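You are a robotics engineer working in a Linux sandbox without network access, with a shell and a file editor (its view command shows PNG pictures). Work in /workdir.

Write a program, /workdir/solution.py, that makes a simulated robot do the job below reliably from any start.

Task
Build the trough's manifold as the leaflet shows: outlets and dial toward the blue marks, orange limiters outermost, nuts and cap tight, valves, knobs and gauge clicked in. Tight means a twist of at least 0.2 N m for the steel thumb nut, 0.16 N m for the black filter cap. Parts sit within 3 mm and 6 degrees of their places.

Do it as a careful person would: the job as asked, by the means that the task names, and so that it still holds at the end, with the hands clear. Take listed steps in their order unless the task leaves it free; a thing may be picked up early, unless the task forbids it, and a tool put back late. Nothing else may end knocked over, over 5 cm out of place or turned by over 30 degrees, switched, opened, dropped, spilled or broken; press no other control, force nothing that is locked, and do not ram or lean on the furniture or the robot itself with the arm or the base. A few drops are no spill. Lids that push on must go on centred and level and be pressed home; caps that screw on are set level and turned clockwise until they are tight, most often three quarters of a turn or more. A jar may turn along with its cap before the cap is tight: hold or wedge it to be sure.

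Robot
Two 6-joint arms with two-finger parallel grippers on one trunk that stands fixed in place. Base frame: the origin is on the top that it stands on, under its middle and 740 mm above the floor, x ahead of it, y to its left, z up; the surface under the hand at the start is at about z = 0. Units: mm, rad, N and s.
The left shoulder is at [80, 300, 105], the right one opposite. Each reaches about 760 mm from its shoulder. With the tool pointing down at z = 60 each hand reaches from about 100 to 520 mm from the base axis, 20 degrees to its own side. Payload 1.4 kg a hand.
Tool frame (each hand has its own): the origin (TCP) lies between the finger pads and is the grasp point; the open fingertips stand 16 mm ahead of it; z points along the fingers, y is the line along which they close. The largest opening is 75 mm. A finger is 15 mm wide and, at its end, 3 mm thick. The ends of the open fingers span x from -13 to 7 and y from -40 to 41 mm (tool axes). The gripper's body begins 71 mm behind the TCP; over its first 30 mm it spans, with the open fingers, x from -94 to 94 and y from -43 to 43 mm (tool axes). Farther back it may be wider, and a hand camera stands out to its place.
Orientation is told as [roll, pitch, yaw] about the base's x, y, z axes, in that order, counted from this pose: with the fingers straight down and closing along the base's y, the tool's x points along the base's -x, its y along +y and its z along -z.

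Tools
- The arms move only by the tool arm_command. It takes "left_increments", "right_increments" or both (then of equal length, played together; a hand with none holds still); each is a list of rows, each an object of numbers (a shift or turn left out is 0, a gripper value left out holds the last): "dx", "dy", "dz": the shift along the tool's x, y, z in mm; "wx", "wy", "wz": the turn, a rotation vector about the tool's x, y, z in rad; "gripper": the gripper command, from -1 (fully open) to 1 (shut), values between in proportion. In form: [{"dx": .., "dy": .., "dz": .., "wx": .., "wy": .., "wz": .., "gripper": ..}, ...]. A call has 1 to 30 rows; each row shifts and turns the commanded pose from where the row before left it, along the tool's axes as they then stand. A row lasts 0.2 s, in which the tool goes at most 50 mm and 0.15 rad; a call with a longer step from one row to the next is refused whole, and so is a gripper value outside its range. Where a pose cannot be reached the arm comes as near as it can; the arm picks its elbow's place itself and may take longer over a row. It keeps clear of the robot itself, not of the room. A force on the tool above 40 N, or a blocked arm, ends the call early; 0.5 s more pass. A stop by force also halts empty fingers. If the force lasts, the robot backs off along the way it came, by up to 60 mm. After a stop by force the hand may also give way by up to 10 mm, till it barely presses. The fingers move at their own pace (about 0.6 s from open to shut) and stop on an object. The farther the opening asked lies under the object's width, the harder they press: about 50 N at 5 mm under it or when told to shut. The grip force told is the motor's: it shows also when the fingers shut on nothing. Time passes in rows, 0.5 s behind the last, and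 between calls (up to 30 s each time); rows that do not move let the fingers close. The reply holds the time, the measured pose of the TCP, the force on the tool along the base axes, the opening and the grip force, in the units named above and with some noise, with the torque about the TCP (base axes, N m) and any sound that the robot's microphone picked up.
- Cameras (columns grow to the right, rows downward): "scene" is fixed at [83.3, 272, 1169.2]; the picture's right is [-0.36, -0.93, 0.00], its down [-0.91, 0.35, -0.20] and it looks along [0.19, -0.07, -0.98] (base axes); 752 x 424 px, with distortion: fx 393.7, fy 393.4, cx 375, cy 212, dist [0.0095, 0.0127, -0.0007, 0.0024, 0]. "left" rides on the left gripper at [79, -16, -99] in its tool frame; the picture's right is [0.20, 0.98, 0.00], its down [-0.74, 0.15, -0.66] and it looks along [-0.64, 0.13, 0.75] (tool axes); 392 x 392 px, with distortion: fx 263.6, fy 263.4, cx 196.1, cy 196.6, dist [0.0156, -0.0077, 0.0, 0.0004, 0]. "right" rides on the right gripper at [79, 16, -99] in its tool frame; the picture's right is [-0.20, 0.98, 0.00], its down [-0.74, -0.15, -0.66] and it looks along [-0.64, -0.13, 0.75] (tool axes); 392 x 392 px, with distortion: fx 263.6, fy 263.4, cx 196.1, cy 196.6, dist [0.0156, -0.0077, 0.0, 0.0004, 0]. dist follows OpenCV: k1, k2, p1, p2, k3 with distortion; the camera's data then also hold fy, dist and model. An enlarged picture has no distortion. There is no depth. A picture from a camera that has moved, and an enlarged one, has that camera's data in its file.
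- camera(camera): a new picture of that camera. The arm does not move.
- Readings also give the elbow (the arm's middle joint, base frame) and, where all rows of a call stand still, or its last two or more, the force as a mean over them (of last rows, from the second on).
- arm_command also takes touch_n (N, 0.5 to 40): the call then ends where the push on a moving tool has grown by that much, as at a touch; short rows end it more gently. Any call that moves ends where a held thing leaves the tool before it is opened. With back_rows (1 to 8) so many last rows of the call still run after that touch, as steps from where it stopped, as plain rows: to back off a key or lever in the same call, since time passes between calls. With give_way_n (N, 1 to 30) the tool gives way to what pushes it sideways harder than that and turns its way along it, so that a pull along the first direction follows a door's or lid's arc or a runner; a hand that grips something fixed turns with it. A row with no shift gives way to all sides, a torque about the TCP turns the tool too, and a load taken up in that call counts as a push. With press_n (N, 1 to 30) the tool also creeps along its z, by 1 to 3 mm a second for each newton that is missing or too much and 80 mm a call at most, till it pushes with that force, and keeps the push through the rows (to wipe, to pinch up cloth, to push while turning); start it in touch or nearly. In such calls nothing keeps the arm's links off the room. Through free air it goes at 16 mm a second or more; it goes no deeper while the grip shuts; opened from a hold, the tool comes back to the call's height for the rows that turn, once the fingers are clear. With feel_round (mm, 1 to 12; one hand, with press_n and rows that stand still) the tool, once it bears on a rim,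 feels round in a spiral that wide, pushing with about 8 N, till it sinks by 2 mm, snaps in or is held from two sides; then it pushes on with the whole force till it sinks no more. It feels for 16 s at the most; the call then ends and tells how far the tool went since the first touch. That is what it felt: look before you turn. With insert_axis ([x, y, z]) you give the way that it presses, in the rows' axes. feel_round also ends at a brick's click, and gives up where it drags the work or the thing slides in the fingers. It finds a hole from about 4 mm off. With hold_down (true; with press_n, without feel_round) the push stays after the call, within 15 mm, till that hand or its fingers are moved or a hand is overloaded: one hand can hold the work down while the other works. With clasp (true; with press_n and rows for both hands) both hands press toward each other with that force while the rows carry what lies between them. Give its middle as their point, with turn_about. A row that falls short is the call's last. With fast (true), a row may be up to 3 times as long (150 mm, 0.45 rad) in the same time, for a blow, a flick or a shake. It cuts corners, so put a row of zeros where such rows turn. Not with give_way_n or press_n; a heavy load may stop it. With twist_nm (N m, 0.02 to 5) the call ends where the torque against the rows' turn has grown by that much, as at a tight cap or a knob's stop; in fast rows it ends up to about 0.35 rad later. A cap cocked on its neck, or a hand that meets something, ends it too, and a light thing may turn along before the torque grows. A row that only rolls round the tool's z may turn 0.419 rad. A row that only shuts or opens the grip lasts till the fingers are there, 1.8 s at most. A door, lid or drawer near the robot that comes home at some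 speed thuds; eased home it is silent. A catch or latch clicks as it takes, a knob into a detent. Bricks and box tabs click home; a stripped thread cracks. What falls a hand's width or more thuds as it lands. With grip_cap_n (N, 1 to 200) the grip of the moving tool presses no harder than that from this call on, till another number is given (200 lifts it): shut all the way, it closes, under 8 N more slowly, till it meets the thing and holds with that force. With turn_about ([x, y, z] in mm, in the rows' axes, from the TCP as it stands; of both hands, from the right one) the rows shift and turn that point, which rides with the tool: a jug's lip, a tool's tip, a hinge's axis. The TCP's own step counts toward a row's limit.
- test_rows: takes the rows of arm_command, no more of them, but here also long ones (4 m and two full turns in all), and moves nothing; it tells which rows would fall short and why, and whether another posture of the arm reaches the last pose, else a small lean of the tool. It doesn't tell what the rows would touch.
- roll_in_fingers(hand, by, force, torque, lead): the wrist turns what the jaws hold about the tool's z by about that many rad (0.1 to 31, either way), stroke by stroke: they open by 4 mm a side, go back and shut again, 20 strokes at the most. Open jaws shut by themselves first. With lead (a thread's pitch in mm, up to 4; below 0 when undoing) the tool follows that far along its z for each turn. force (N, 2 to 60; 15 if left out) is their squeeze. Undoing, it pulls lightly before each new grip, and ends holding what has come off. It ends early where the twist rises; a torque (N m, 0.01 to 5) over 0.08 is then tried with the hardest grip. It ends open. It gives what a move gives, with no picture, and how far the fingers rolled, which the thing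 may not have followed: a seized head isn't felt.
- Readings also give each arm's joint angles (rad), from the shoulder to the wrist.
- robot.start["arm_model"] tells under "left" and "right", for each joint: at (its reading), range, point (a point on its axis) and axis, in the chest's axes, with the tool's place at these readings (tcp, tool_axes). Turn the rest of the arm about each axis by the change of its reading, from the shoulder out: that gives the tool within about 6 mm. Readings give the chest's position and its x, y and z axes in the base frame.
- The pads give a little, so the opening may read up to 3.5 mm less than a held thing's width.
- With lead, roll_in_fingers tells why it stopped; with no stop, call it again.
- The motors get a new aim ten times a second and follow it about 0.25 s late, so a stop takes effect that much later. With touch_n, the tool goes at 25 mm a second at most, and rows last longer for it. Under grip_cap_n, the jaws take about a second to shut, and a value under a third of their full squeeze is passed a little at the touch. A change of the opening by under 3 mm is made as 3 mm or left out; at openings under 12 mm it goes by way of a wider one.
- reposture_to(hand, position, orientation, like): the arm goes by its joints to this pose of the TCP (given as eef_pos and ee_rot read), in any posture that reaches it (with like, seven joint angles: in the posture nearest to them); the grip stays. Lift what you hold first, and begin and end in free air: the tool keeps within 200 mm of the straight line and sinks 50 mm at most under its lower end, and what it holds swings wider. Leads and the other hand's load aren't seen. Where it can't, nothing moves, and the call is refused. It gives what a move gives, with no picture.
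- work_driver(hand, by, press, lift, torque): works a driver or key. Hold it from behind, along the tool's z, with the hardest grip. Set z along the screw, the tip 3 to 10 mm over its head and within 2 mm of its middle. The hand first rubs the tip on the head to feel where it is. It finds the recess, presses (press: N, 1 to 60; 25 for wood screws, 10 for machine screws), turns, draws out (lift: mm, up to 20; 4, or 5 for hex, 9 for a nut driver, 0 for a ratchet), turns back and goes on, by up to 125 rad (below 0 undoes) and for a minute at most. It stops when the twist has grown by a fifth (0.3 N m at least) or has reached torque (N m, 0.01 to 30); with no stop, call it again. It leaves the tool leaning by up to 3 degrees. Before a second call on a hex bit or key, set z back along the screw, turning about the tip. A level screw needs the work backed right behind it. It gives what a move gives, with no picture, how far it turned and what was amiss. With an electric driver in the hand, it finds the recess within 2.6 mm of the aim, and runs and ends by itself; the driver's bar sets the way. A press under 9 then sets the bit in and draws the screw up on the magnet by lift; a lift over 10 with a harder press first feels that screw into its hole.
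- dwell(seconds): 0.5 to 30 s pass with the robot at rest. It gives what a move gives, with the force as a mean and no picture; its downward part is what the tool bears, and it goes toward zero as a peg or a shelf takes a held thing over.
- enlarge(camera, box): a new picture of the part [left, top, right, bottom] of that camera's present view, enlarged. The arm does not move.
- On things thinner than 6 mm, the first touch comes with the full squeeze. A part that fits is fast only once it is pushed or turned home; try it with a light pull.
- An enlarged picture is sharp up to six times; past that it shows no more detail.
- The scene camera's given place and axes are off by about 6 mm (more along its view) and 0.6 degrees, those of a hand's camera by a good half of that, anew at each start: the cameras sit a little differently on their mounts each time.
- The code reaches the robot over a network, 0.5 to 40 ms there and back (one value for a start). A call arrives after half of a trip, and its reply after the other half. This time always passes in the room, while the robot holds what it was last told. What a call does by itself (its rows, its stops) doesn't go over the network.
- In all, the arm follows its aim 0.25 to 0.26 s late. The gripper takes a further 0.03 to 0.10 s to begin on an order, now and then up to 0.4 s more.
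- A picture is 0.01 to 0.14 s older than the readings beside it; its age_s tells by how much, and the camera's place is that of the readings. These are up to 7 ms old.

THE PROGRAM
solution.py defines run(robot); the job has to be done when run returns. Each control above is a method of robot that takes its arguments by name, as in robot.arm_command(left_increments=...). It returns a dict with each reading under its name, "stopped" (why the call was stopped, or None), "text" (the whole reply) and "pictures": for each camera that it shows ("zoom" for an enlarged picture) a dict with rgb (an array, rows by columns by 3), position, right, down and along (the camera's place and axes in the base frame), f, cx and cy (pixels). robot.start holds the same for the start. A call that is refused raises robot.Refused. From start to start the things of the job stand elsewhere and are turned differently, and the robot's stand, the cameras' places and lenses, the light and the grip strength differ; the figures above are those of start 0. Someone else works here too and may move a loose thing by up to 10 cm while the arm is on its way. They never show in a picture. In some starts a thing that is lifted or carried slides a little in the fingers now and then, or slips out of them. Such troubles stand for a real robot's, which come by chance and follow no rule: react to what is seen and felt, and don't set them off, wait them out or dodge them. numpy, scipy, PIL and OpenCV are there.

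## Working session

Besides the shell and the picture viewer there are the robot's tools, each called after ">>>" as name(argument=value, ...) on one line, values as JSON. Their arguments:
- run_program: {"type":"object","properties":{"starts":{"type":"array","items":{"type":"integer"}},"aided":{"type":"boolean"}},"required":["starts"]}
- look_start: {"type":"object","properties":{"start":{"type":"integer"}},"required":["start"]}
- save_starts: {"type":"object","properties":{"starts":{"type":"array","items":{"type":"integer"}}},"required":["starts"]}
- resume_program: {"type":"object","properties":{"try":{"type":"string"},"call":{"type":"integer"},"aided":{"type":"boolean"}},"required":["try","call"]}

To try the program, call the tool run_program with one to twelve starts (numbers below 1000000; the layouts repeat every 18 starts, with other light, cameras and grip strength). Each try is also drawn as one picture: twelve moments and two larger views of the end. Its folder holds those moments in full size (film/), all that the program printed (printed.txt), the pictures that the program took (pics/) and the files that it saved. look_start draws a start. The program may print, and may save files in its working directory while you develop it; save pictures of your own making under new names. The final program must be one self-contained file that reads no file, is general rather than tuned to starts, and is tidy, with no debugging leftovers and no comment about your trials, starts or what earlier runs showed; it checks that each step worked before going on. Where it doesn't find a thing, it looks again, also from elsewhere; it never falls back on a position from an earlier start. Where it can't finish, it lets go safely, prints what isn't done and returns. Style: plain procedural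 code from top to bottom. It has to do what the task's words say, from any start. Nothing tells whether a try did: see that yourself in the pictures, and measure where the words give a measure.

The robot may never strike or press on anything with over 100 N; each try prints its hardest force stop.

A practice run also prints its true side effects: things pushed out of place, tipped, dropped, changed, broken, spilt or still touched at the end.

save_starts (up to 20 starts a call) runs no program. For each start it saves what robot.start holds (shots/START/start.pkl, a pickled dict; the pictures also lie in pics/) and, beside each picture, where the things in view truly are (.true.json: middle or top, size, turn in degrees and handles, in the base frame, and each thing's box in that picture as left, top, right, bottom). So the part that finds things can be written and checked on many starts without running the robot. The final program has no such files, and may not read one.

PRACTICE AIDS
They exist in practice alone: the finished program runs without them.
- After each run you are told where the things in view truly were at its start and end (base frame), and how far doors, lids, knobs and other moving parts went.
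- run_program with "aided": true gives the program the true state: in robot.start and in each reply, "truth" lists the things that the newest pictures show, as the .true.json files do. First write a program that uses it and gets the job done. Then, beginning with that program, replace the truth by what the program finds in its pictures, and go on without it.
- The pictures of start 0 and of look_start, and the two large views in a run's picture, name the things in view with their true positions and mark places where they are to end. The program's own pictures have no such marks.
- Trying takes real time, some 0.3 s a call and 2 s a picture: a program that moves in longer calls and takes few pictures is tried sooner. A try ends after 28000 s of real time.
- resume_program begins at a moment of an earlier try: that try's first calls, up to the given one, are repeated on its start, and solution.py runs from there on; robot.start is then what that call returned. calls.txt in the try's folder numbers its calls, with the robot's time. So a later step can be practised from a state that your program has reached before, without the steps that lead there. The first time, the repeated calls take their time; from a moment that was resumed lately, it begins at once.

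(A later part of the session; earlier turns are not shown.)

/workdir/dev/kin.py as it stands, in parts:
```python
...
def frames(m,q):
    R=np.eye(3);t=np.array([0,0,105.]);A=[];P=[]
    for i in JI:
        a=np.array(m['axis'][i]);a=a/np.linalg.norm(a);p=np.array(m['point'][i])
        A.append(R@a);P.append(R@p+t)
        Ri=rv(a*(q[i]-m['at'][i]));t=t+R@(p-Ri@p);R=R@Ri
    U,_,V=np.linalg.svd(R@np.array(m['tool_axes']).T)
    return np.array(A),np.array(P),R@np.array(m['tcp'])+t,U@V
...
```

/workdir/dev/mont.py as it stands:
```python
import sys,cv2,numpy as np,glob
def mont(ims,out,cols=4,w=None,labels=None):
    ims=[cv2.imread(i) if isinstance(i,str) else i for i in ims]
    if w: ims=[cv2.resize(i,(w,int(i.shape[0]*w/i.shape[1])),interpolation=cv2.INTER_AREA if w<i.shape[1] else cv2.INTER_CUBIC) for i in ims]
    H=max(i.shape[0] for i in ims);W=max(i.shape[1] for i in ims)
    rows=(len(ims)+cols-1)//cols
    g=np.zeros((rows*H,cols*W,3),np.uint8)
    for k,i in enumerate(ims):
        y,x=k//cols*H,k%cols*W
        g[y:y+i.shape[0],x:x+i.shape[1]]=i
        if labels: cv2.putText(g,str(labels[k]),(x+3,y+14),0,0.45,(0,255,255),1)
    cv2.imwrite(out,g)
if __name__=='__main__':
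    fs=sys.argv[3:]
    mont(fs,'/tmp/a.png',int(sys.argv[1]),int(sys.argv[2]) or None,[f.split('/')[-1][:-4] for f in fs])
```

View /tmp/a.png

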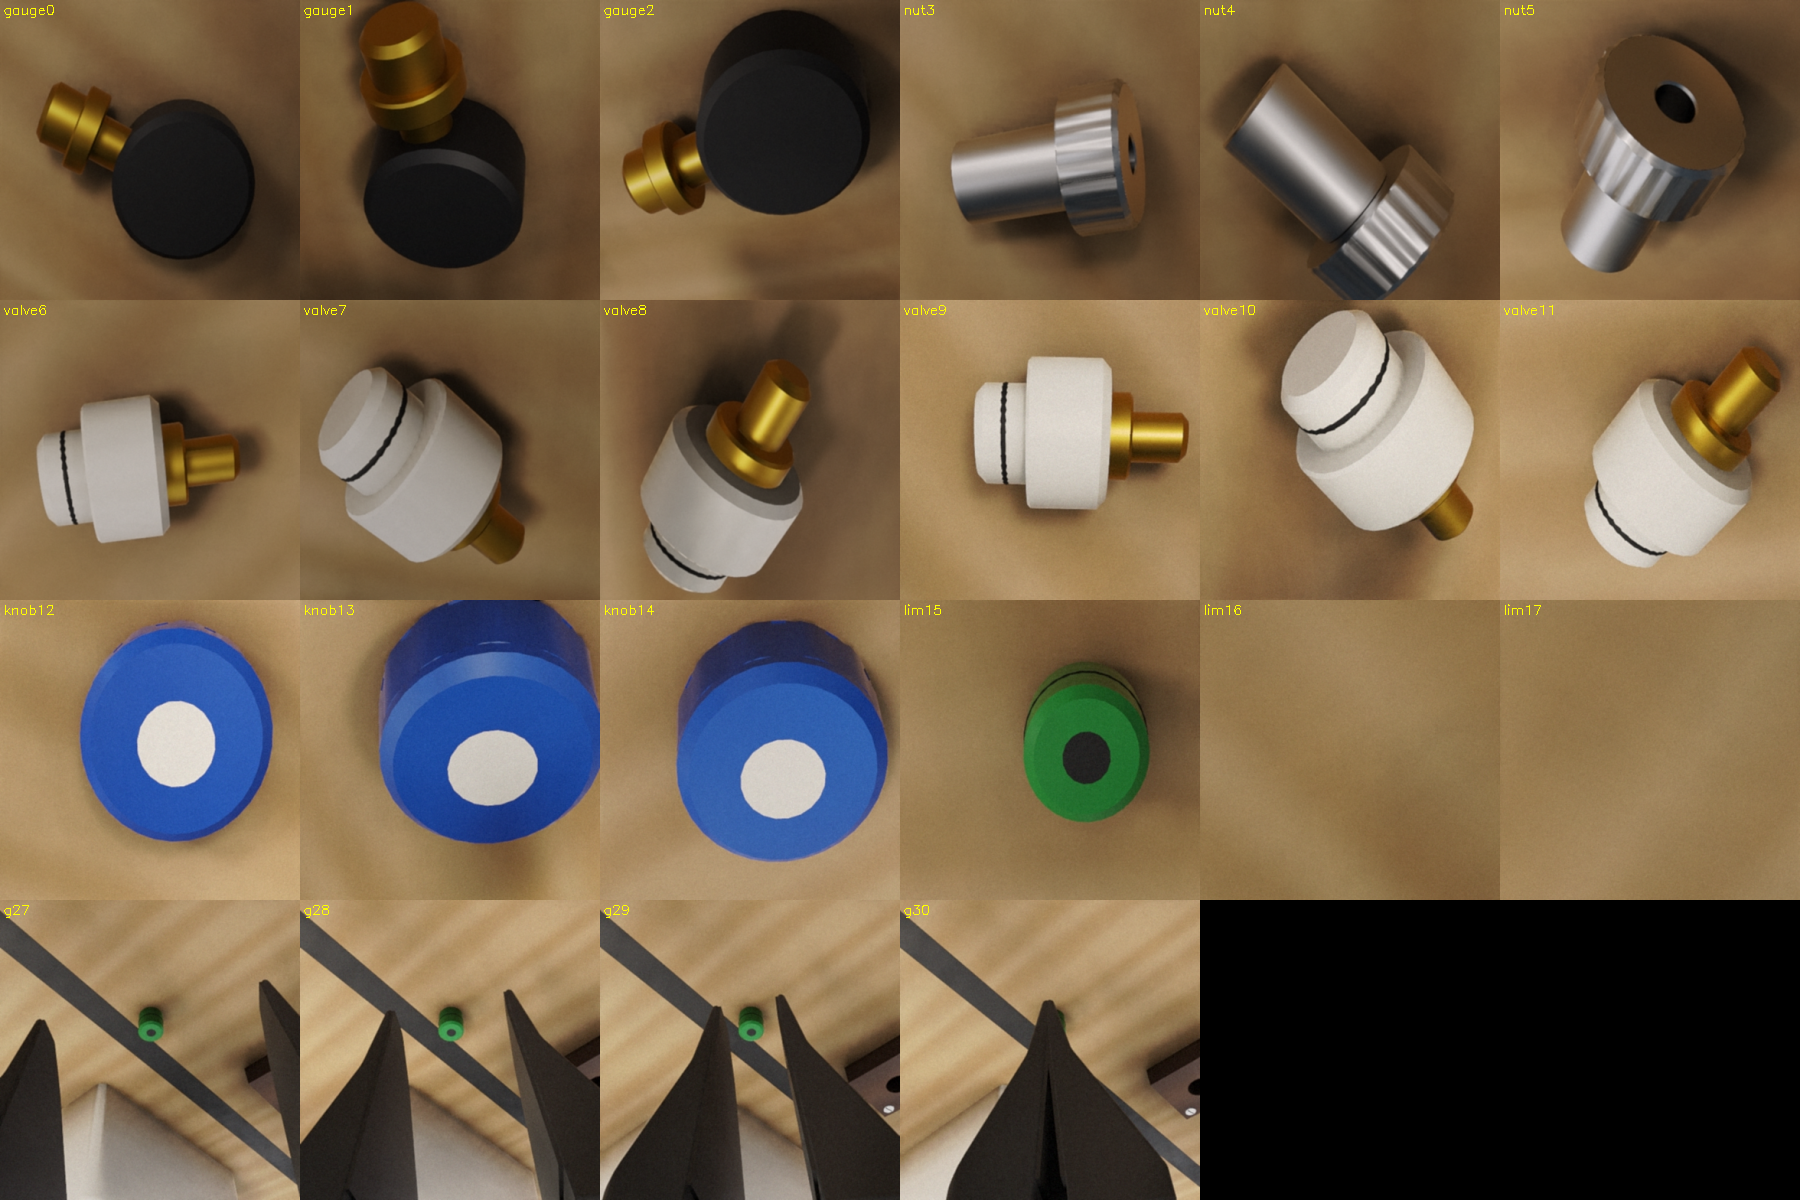

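```bash
cd /workdir; cat > /tmp/m.py <<'E'
import pickle,sys,numpy as np
sys.path.insert(0,'dev')
from mont import *
ims=[];lab=[]
for s in range(18):
    d=pickle.load(open(f'shots/{s}/start.pkl','rb'))
    p=d['pictures']['scene']
    ims.append(p['rgb'][:,:,::-1].copy());lab.append(str(s))
    print(s,np.round(p['position']),np.round(p['along'],2),np.round(p['right'],2),p['f'],np.round(d['left_eef_pos']),np.round(d['right_eef_pos']))
mont(ims,'/tmp/a.png',4,480,lab)
L=pickle.load(open('runs/012_start8/log.pkl','rb'))
ims=[l['pic']['rgb'][:,:,::-1].copy() for l in L if l['tag']=='f']
mont(ims,'/tmp/b.png',2,700)
E
python /tmp/m.py
```

```text
0 [  83.  272. 1169.] [ 0.19 -0.07 -0.98] [-0.36 -0.93  0.  ] 393.7 [398. 294. 117.] [ 398. -294.  121.]
1 [-258. -671.  349.] [ 0.53  0.8  -0.28] [ 0.84 -0.55  0.  ] 562.0 [398. 295. 116.] [ 398. -295.  122.]
2 [  -4.  178. 1100.] [ 0.23  0.03 -0.97] [ 0.14 -0.99  0.  ] 463.2 [398. 294. 118.] [ 400. -295.  122.]
3 [  -0. -715.  360.] [ 0.38  0.88 -0.27] [ 0.92 -0.4   0.  ] 562.0 [397. 294. 115.] [ 400. -296.  120.]
4 [  40.  199. 1154.] [ 0.13 -0.03 -0.99] [-0.2  -0.98  0.  ] 320.6 [398. 295. 125.] [ 394. -296.  128.]
5 [-432. -444.  544.] [ 0.71  0.57 -0.42] [ 0.62 -0.78  0.  ] 562.0 [398. 295. 117.] [ 398. -295.  122.]
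6 [-391. -638.  573.] [ 0.63  0.62 -0.46] [ 0.7  -0.71  0.  ] 562.0 [398. 295. 105.] [ 399. -295.  121.]
7 [-127. -430.  973.] [ 0.34  0.38 -0.86] [ 0.74 -0.67  0.  ] 518.5 [397. 294. 117.] [ 399. -294.  121.]
8 [  -7. -707.  433.] [ 0.39  0.84 -0.39] [ 0.91 -0.42  0.  ] 500.8 [208. 519. 114.] [ 398. -296.  121.]
9 [-106. -472.  869.] [ 0.36  0.51 -0.78] [ 0.82 -0.57  0.  ] 486.1 [399. 294. 116.] [ 398. -295.  122.]
10 [-286. -556.  476.] [ 0.61  0.7  -0.37] [ 0.76 -0.65  0.  ] 562.0 [397. 294. 119.] [ 397. -295.  124.]
11 [-427. -819.  347.] [ 0.75  0.62 -0.23] [ 0.63 -0.77  0.  ] 562.0 [398. 295. 116.] [ 189. -629.  118.]
12 [-363. -502.  473.] [ 0.67  0.61 -0.42] [ 0.67 -0.74  0.  ] 504.1 [400. 295. 112.] [ 394. -295.  125.]
13 [-117.  468. 1407.] [ 0.31 -0.17 -0.93] [-0.48 -0.88  0.  ] 501.5 [399. 295. 117.] [ 396. -294.  122.]
14 [-356. -494.  405.] [ 0.66  0.68 -0.32] [ 0.72 -0.7   0.  ] 526.0 [398. 295. 118.] [ 398. -295.  123.]
15 [  58.    6. 1163.] [ 0.15  0.14 -0.98] [ 0.68 -0.73  0.  ] 361.6 [398. 295. 113.] [ 399. -294.  128.]
16 [ -375. -1200.   456.] [ 0.58  0.76 -0.29] [ 0.79 -0.61  0.  ] 562.0 [399. 294. 116.] [ 396. -295.  122.]
17 [ -289. -1246.   510.] [ 0.45  0.83 -0.32] [ 0.88 -0.48  0.  ] 562.0 [393. 295. 126.] [ 396. -295.  129.]
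```

View /tmp/a.png

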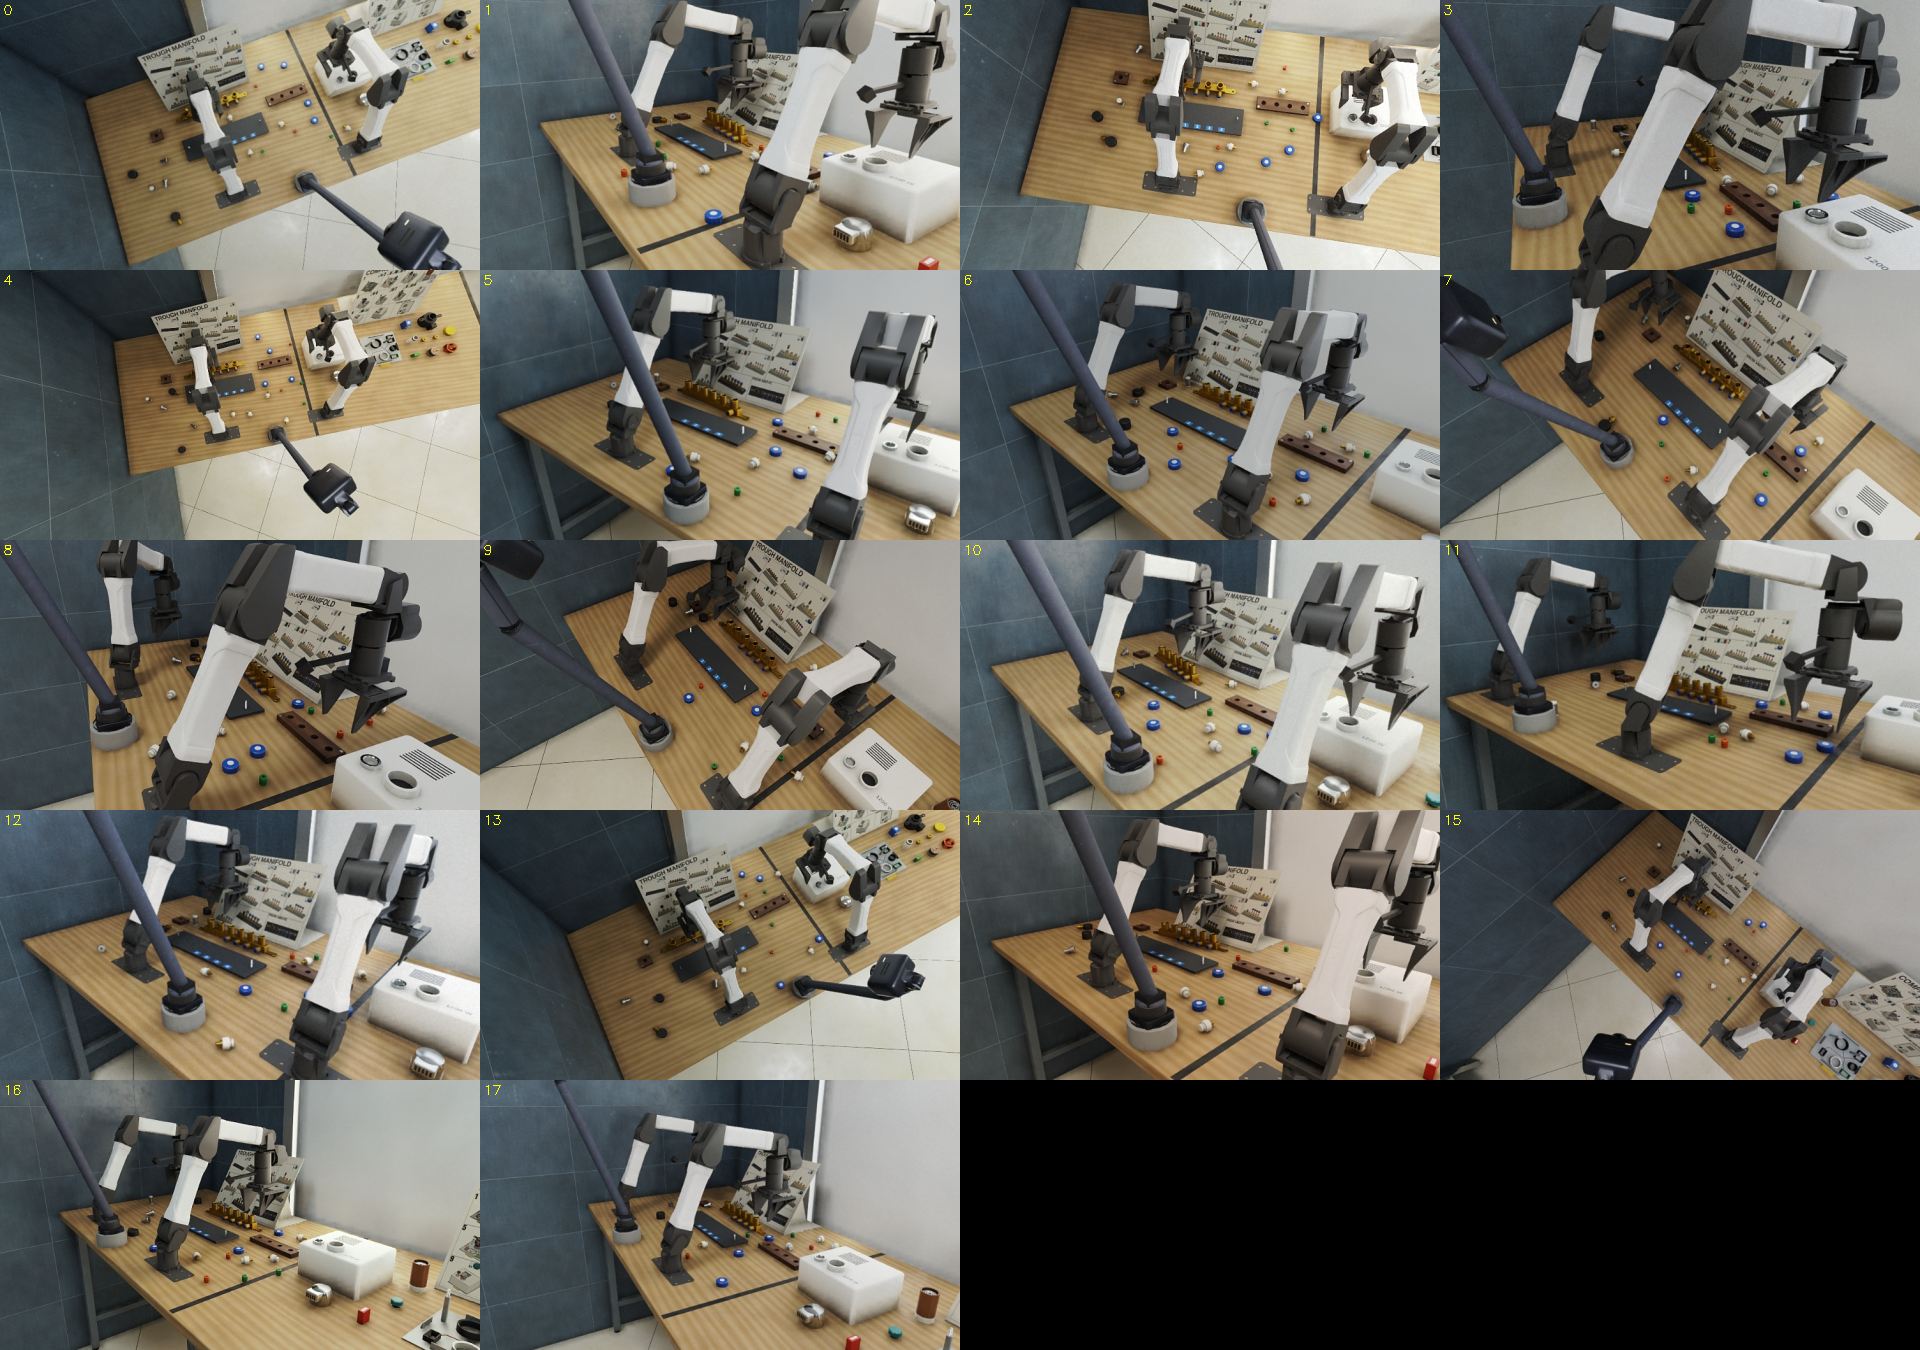

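View /tmp/b.png

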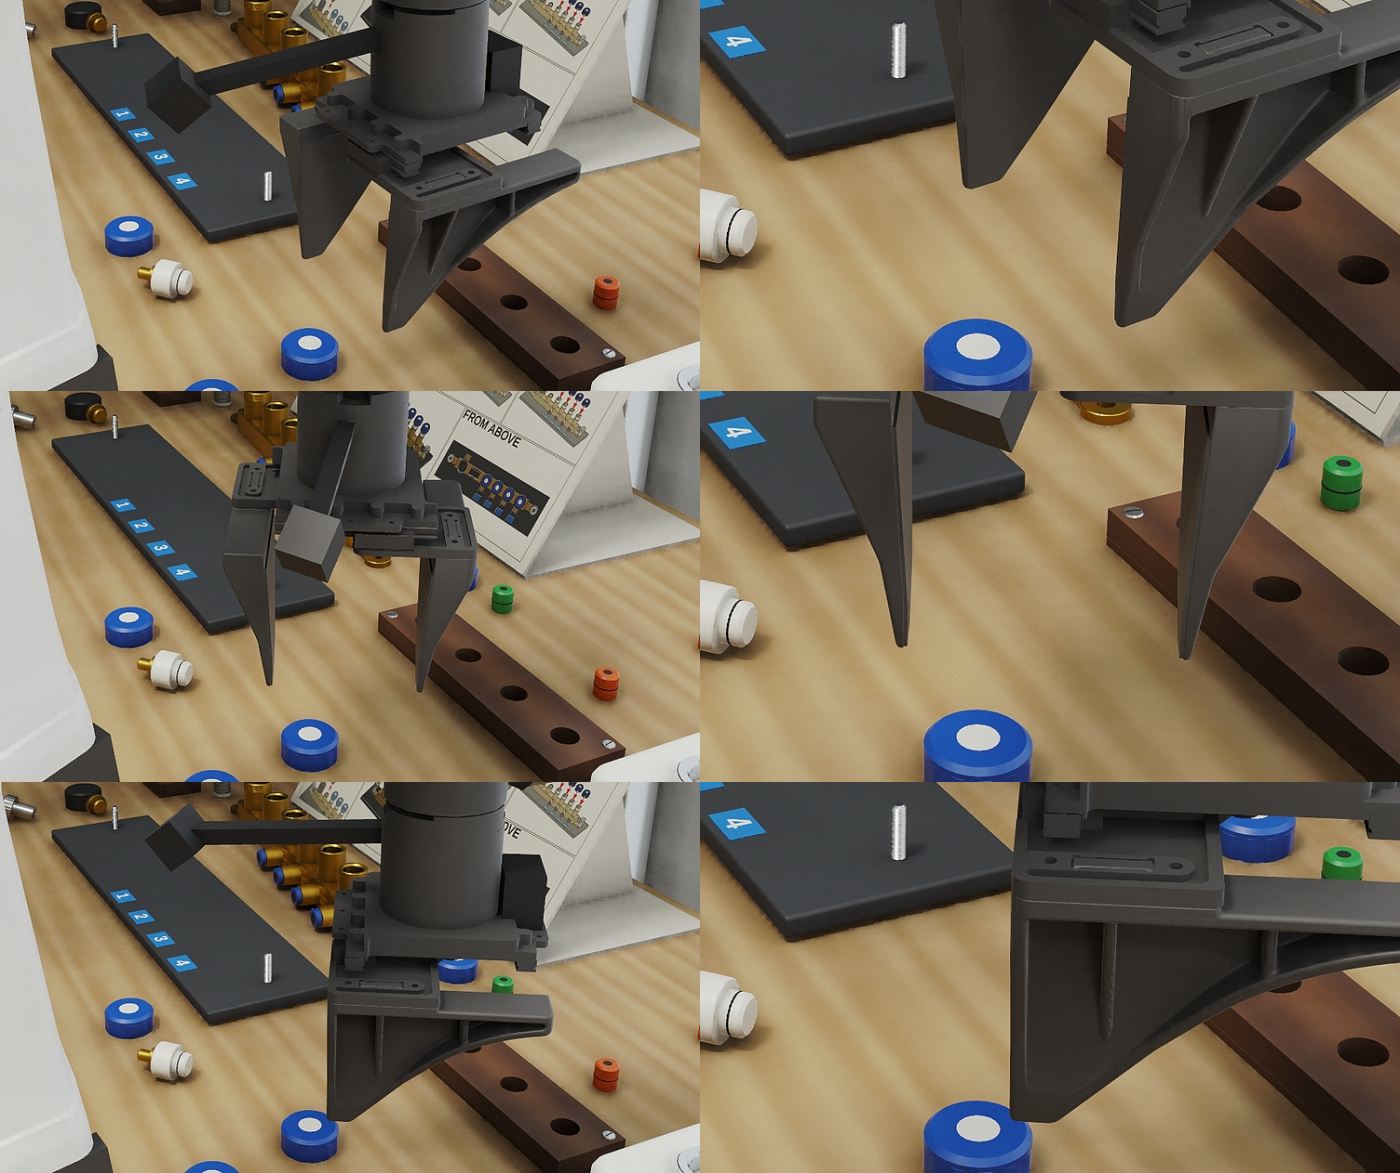

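```bash
cd /workdir; python - <<'E'
import pickle,sys,numpy as np
sys.path.insert(0,'dev')
from kin import *
np.set_printoptions(precision=3,suppress=True,linewidth=200)
d=pickle.load(open('shots/0/start.pkl','rb'))
for h in ('left','right'):
    m=d['arm_model'][h]
    for k,v in m.items(): print(k,np.array(v))
    A,P,p,R=frames(m,m['at'])
    print('in tool frame',(P-p)@R, A@R)
print(d.keys())
print(d['text'][:1500])
E
```

```text
at [0.01  0.438 0.    1.323 1.386 1.561 0.013]
range [[-2.583  3.019]
 [-1.536  2.059]
 [ 0.     0.   ]
 [ 0.035  3.054]
 [-1.536  1.536]
 [ 0.035  3.107]
 [-2.059  2.059]]
point [[ 60.  300.  -40.9]
 [ 80.  299.8   0. ]
 [ 80.  299.8   0. ]
 [191.8 298.7 239.2]
 [443.8 296.3 251.8]
 [482.8 295.9 177.6]
 [443.1 296.  142.5]]
axis [[ 0.     0.    -1.   ]
 [ 0.01   1.     0.   ]
 [ 0.     0.     0.   ]
 [ 0.01   1.     0.   ]
 [ 0.01   1.     0.   ]
 [ 1.    -0.01  -0.006]
 [ 0.006  0.01   1.   ]]
slides [False False False False False False False]
tcp [398.4 294.5  11.8]
tool_axes [[-1.    -0.003  0.006]
 [-0.004  1.    -0.01 ]
 [-0.006 -0.01  -1.   ]]
in tool frame [[ 338.061    7.204   54.632]
 [ 318.305    6.525   13.619]
 [ 207.926    2.647 -226.211]
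 [ -43.985   -0.756 -240.269]
 [ -83.422   -0.55  -166.299]
 [ -43.931    0.039 -130.969]] [[-0.006  0.01   1.   ]
 [-0.013  1.    -0.01 ]
 [-0.013  1.    -0.01 ]
 [-0.013  1.    -0.01 ]
 [-1.    -0.013  0.   ]
 [-0.    -0.    -1.   ]]
at [0.009 0.453 0.    1.286 1.422 1.555 0.013]
range [[-2.583  3.019]
 [-1.536  2.059]
 [ 0.     0.   ]
 [ 0.035  3.054]
 [-1.536  1.536]
 [ 0.035  3.107]
 [-2.059  2.059]]
point [[  60.  -300.   -40.9]
 [  80.  -299.8    0. ]
 [  80.  -299.8    0. ]
 [ 195.5 -298.8  237.4]
 [ 447.1 -296.6  255.6]
 [ 485.1 -296.3  180.8]
 [ 444.9 -296.1  146.3]]
axis [[ 0.     0.     1.   ]
 [-0.009  1.     0.   ]
 [ 0.     0.     0.   ]
 [-0.009  1.     0.   ]
 [-0.009  1.     0.   ]
 [-1.    -0.009  0.02 ]
 [-0.02   0.015 -1.   ]]
slides [False False False False False False False]
tcp [ 398.3 -293.9   16.2]
tool_axes [[-1.     0.005  0.02 ]
 [ 0.005  1.     0.015]
 [-0.02   0.015 -1.   ]]
in tool frame [[ 337.06    -8.632   63.725]
 [ 317.882   -7.708   22.442]
 [ 207.156   -2.509 -217.167]
 [ -44.017    1.203 -240.337]
 [ -83.503    0.545 -166.313]
 [ -44.       0.02  -131.021]] [[ 0.02   0.015 -1.   ]
 [ 0.013  1.     0.016]
 [ 0.013  1.     0.016]
 [ 0.013  1.     0.016]
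 [ 1.    -0.013 -0.   ]
 [-0.     0.     1.   ]]
dict_keys(['stopped', 'text', 't', 'left_eef_pos', 'left_ee_rot', 'left_contact_force', 'left_ft_torque', 'left_grip_width', 'left_grip_force', 'left_joint angles', 'left_elbow', 'right_eef_pos', 'right_ee_rot', 'right_contact_force', 'right_ft_torque', 'right_grip_width', 'right_grip_force', 'right_joint angles', 'right_elbow', 'chest position', 'chest axes', 'pictures', 'arm_model'])
t: 0.0
left_eef_pos: [398.4, 294.4, 116.8]
left_ee_rot: [-0.01, 0.005, 0.003]
left_contact_force: [-0.3, 0.0, 0.3]
left_ft_torque: [-0.04, 0.0, 0.02]
left_grip_width: 74.9
left_grip_force: 0.0
left_joint angles: [0.009, 0.438, 0.0, 1.323, 1.386, 1.56, 0.012]
left_elbow: [191.9, 298.9, 344.1]
right_eef_pos: [398.2, -293.9, 121.2]
right_ee_rot: [0.015, 0.019, -0.005]
right_contact_force: [0.1, 0.2, -0.6]
right_ft_torque: [0.0, -0.01, -0.03]
right_grip_width: 74.9
right_grip_force: 0.1
right_joint angles: [0.009, 0.454, 0.0, 1.286, 1.422, 1.555, 0.014]
right_elbow: [196.1, -299.0, 342.1]
chest position: [0.1, -0.2, 105.0]
chest axes: [[1.0, 0.0, 0.0], [0.0, 1.0, 0.0], [0.0, 0.0, 1.0]]
```

```bash
cd /workdir
cat > /tmp/m.py <<'E'
import pickle,sys
sys.path.insert(0,'dev')
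from mont import *
L=pickle.load(open('runs/006_start7/log.pkl','rb'))
K=[(i,l) for i,l in enumerate(L) if l['cam']!='scene' and l['pic']['f']>400]
ims=[l['pic']['rgb'][:,:,::-1].copy() for i,l in K]
lab=[l['tag']+str(i)+' %d'%l['pic']['f'] for i,l in K]
mont(ims,'/tmp/a.png',5,392,lab)
print(len(ims))
L=pickle.load(open('runs/007_start2/log.pkl','rb'))
print([(l['tag'],l['cam'],int(l['pic']['f'])) for l in L])
E
python /tmp/m.py
```

```text
21
[('s', 'scene', 463), ('z', 'scene', 2782), ('z', 'scene', 2779), ('z', 'scene', 2779), ('z', 'scene', 2782), ('z', 'scene', 2779), ('z', 'scene', 2782), ('z', 'scene', 2782), ('z', 'scene', 2785), ('z', 'scene', 2782), ('z', 'scene', 2782), ('z', 'scene', 2782)]
```

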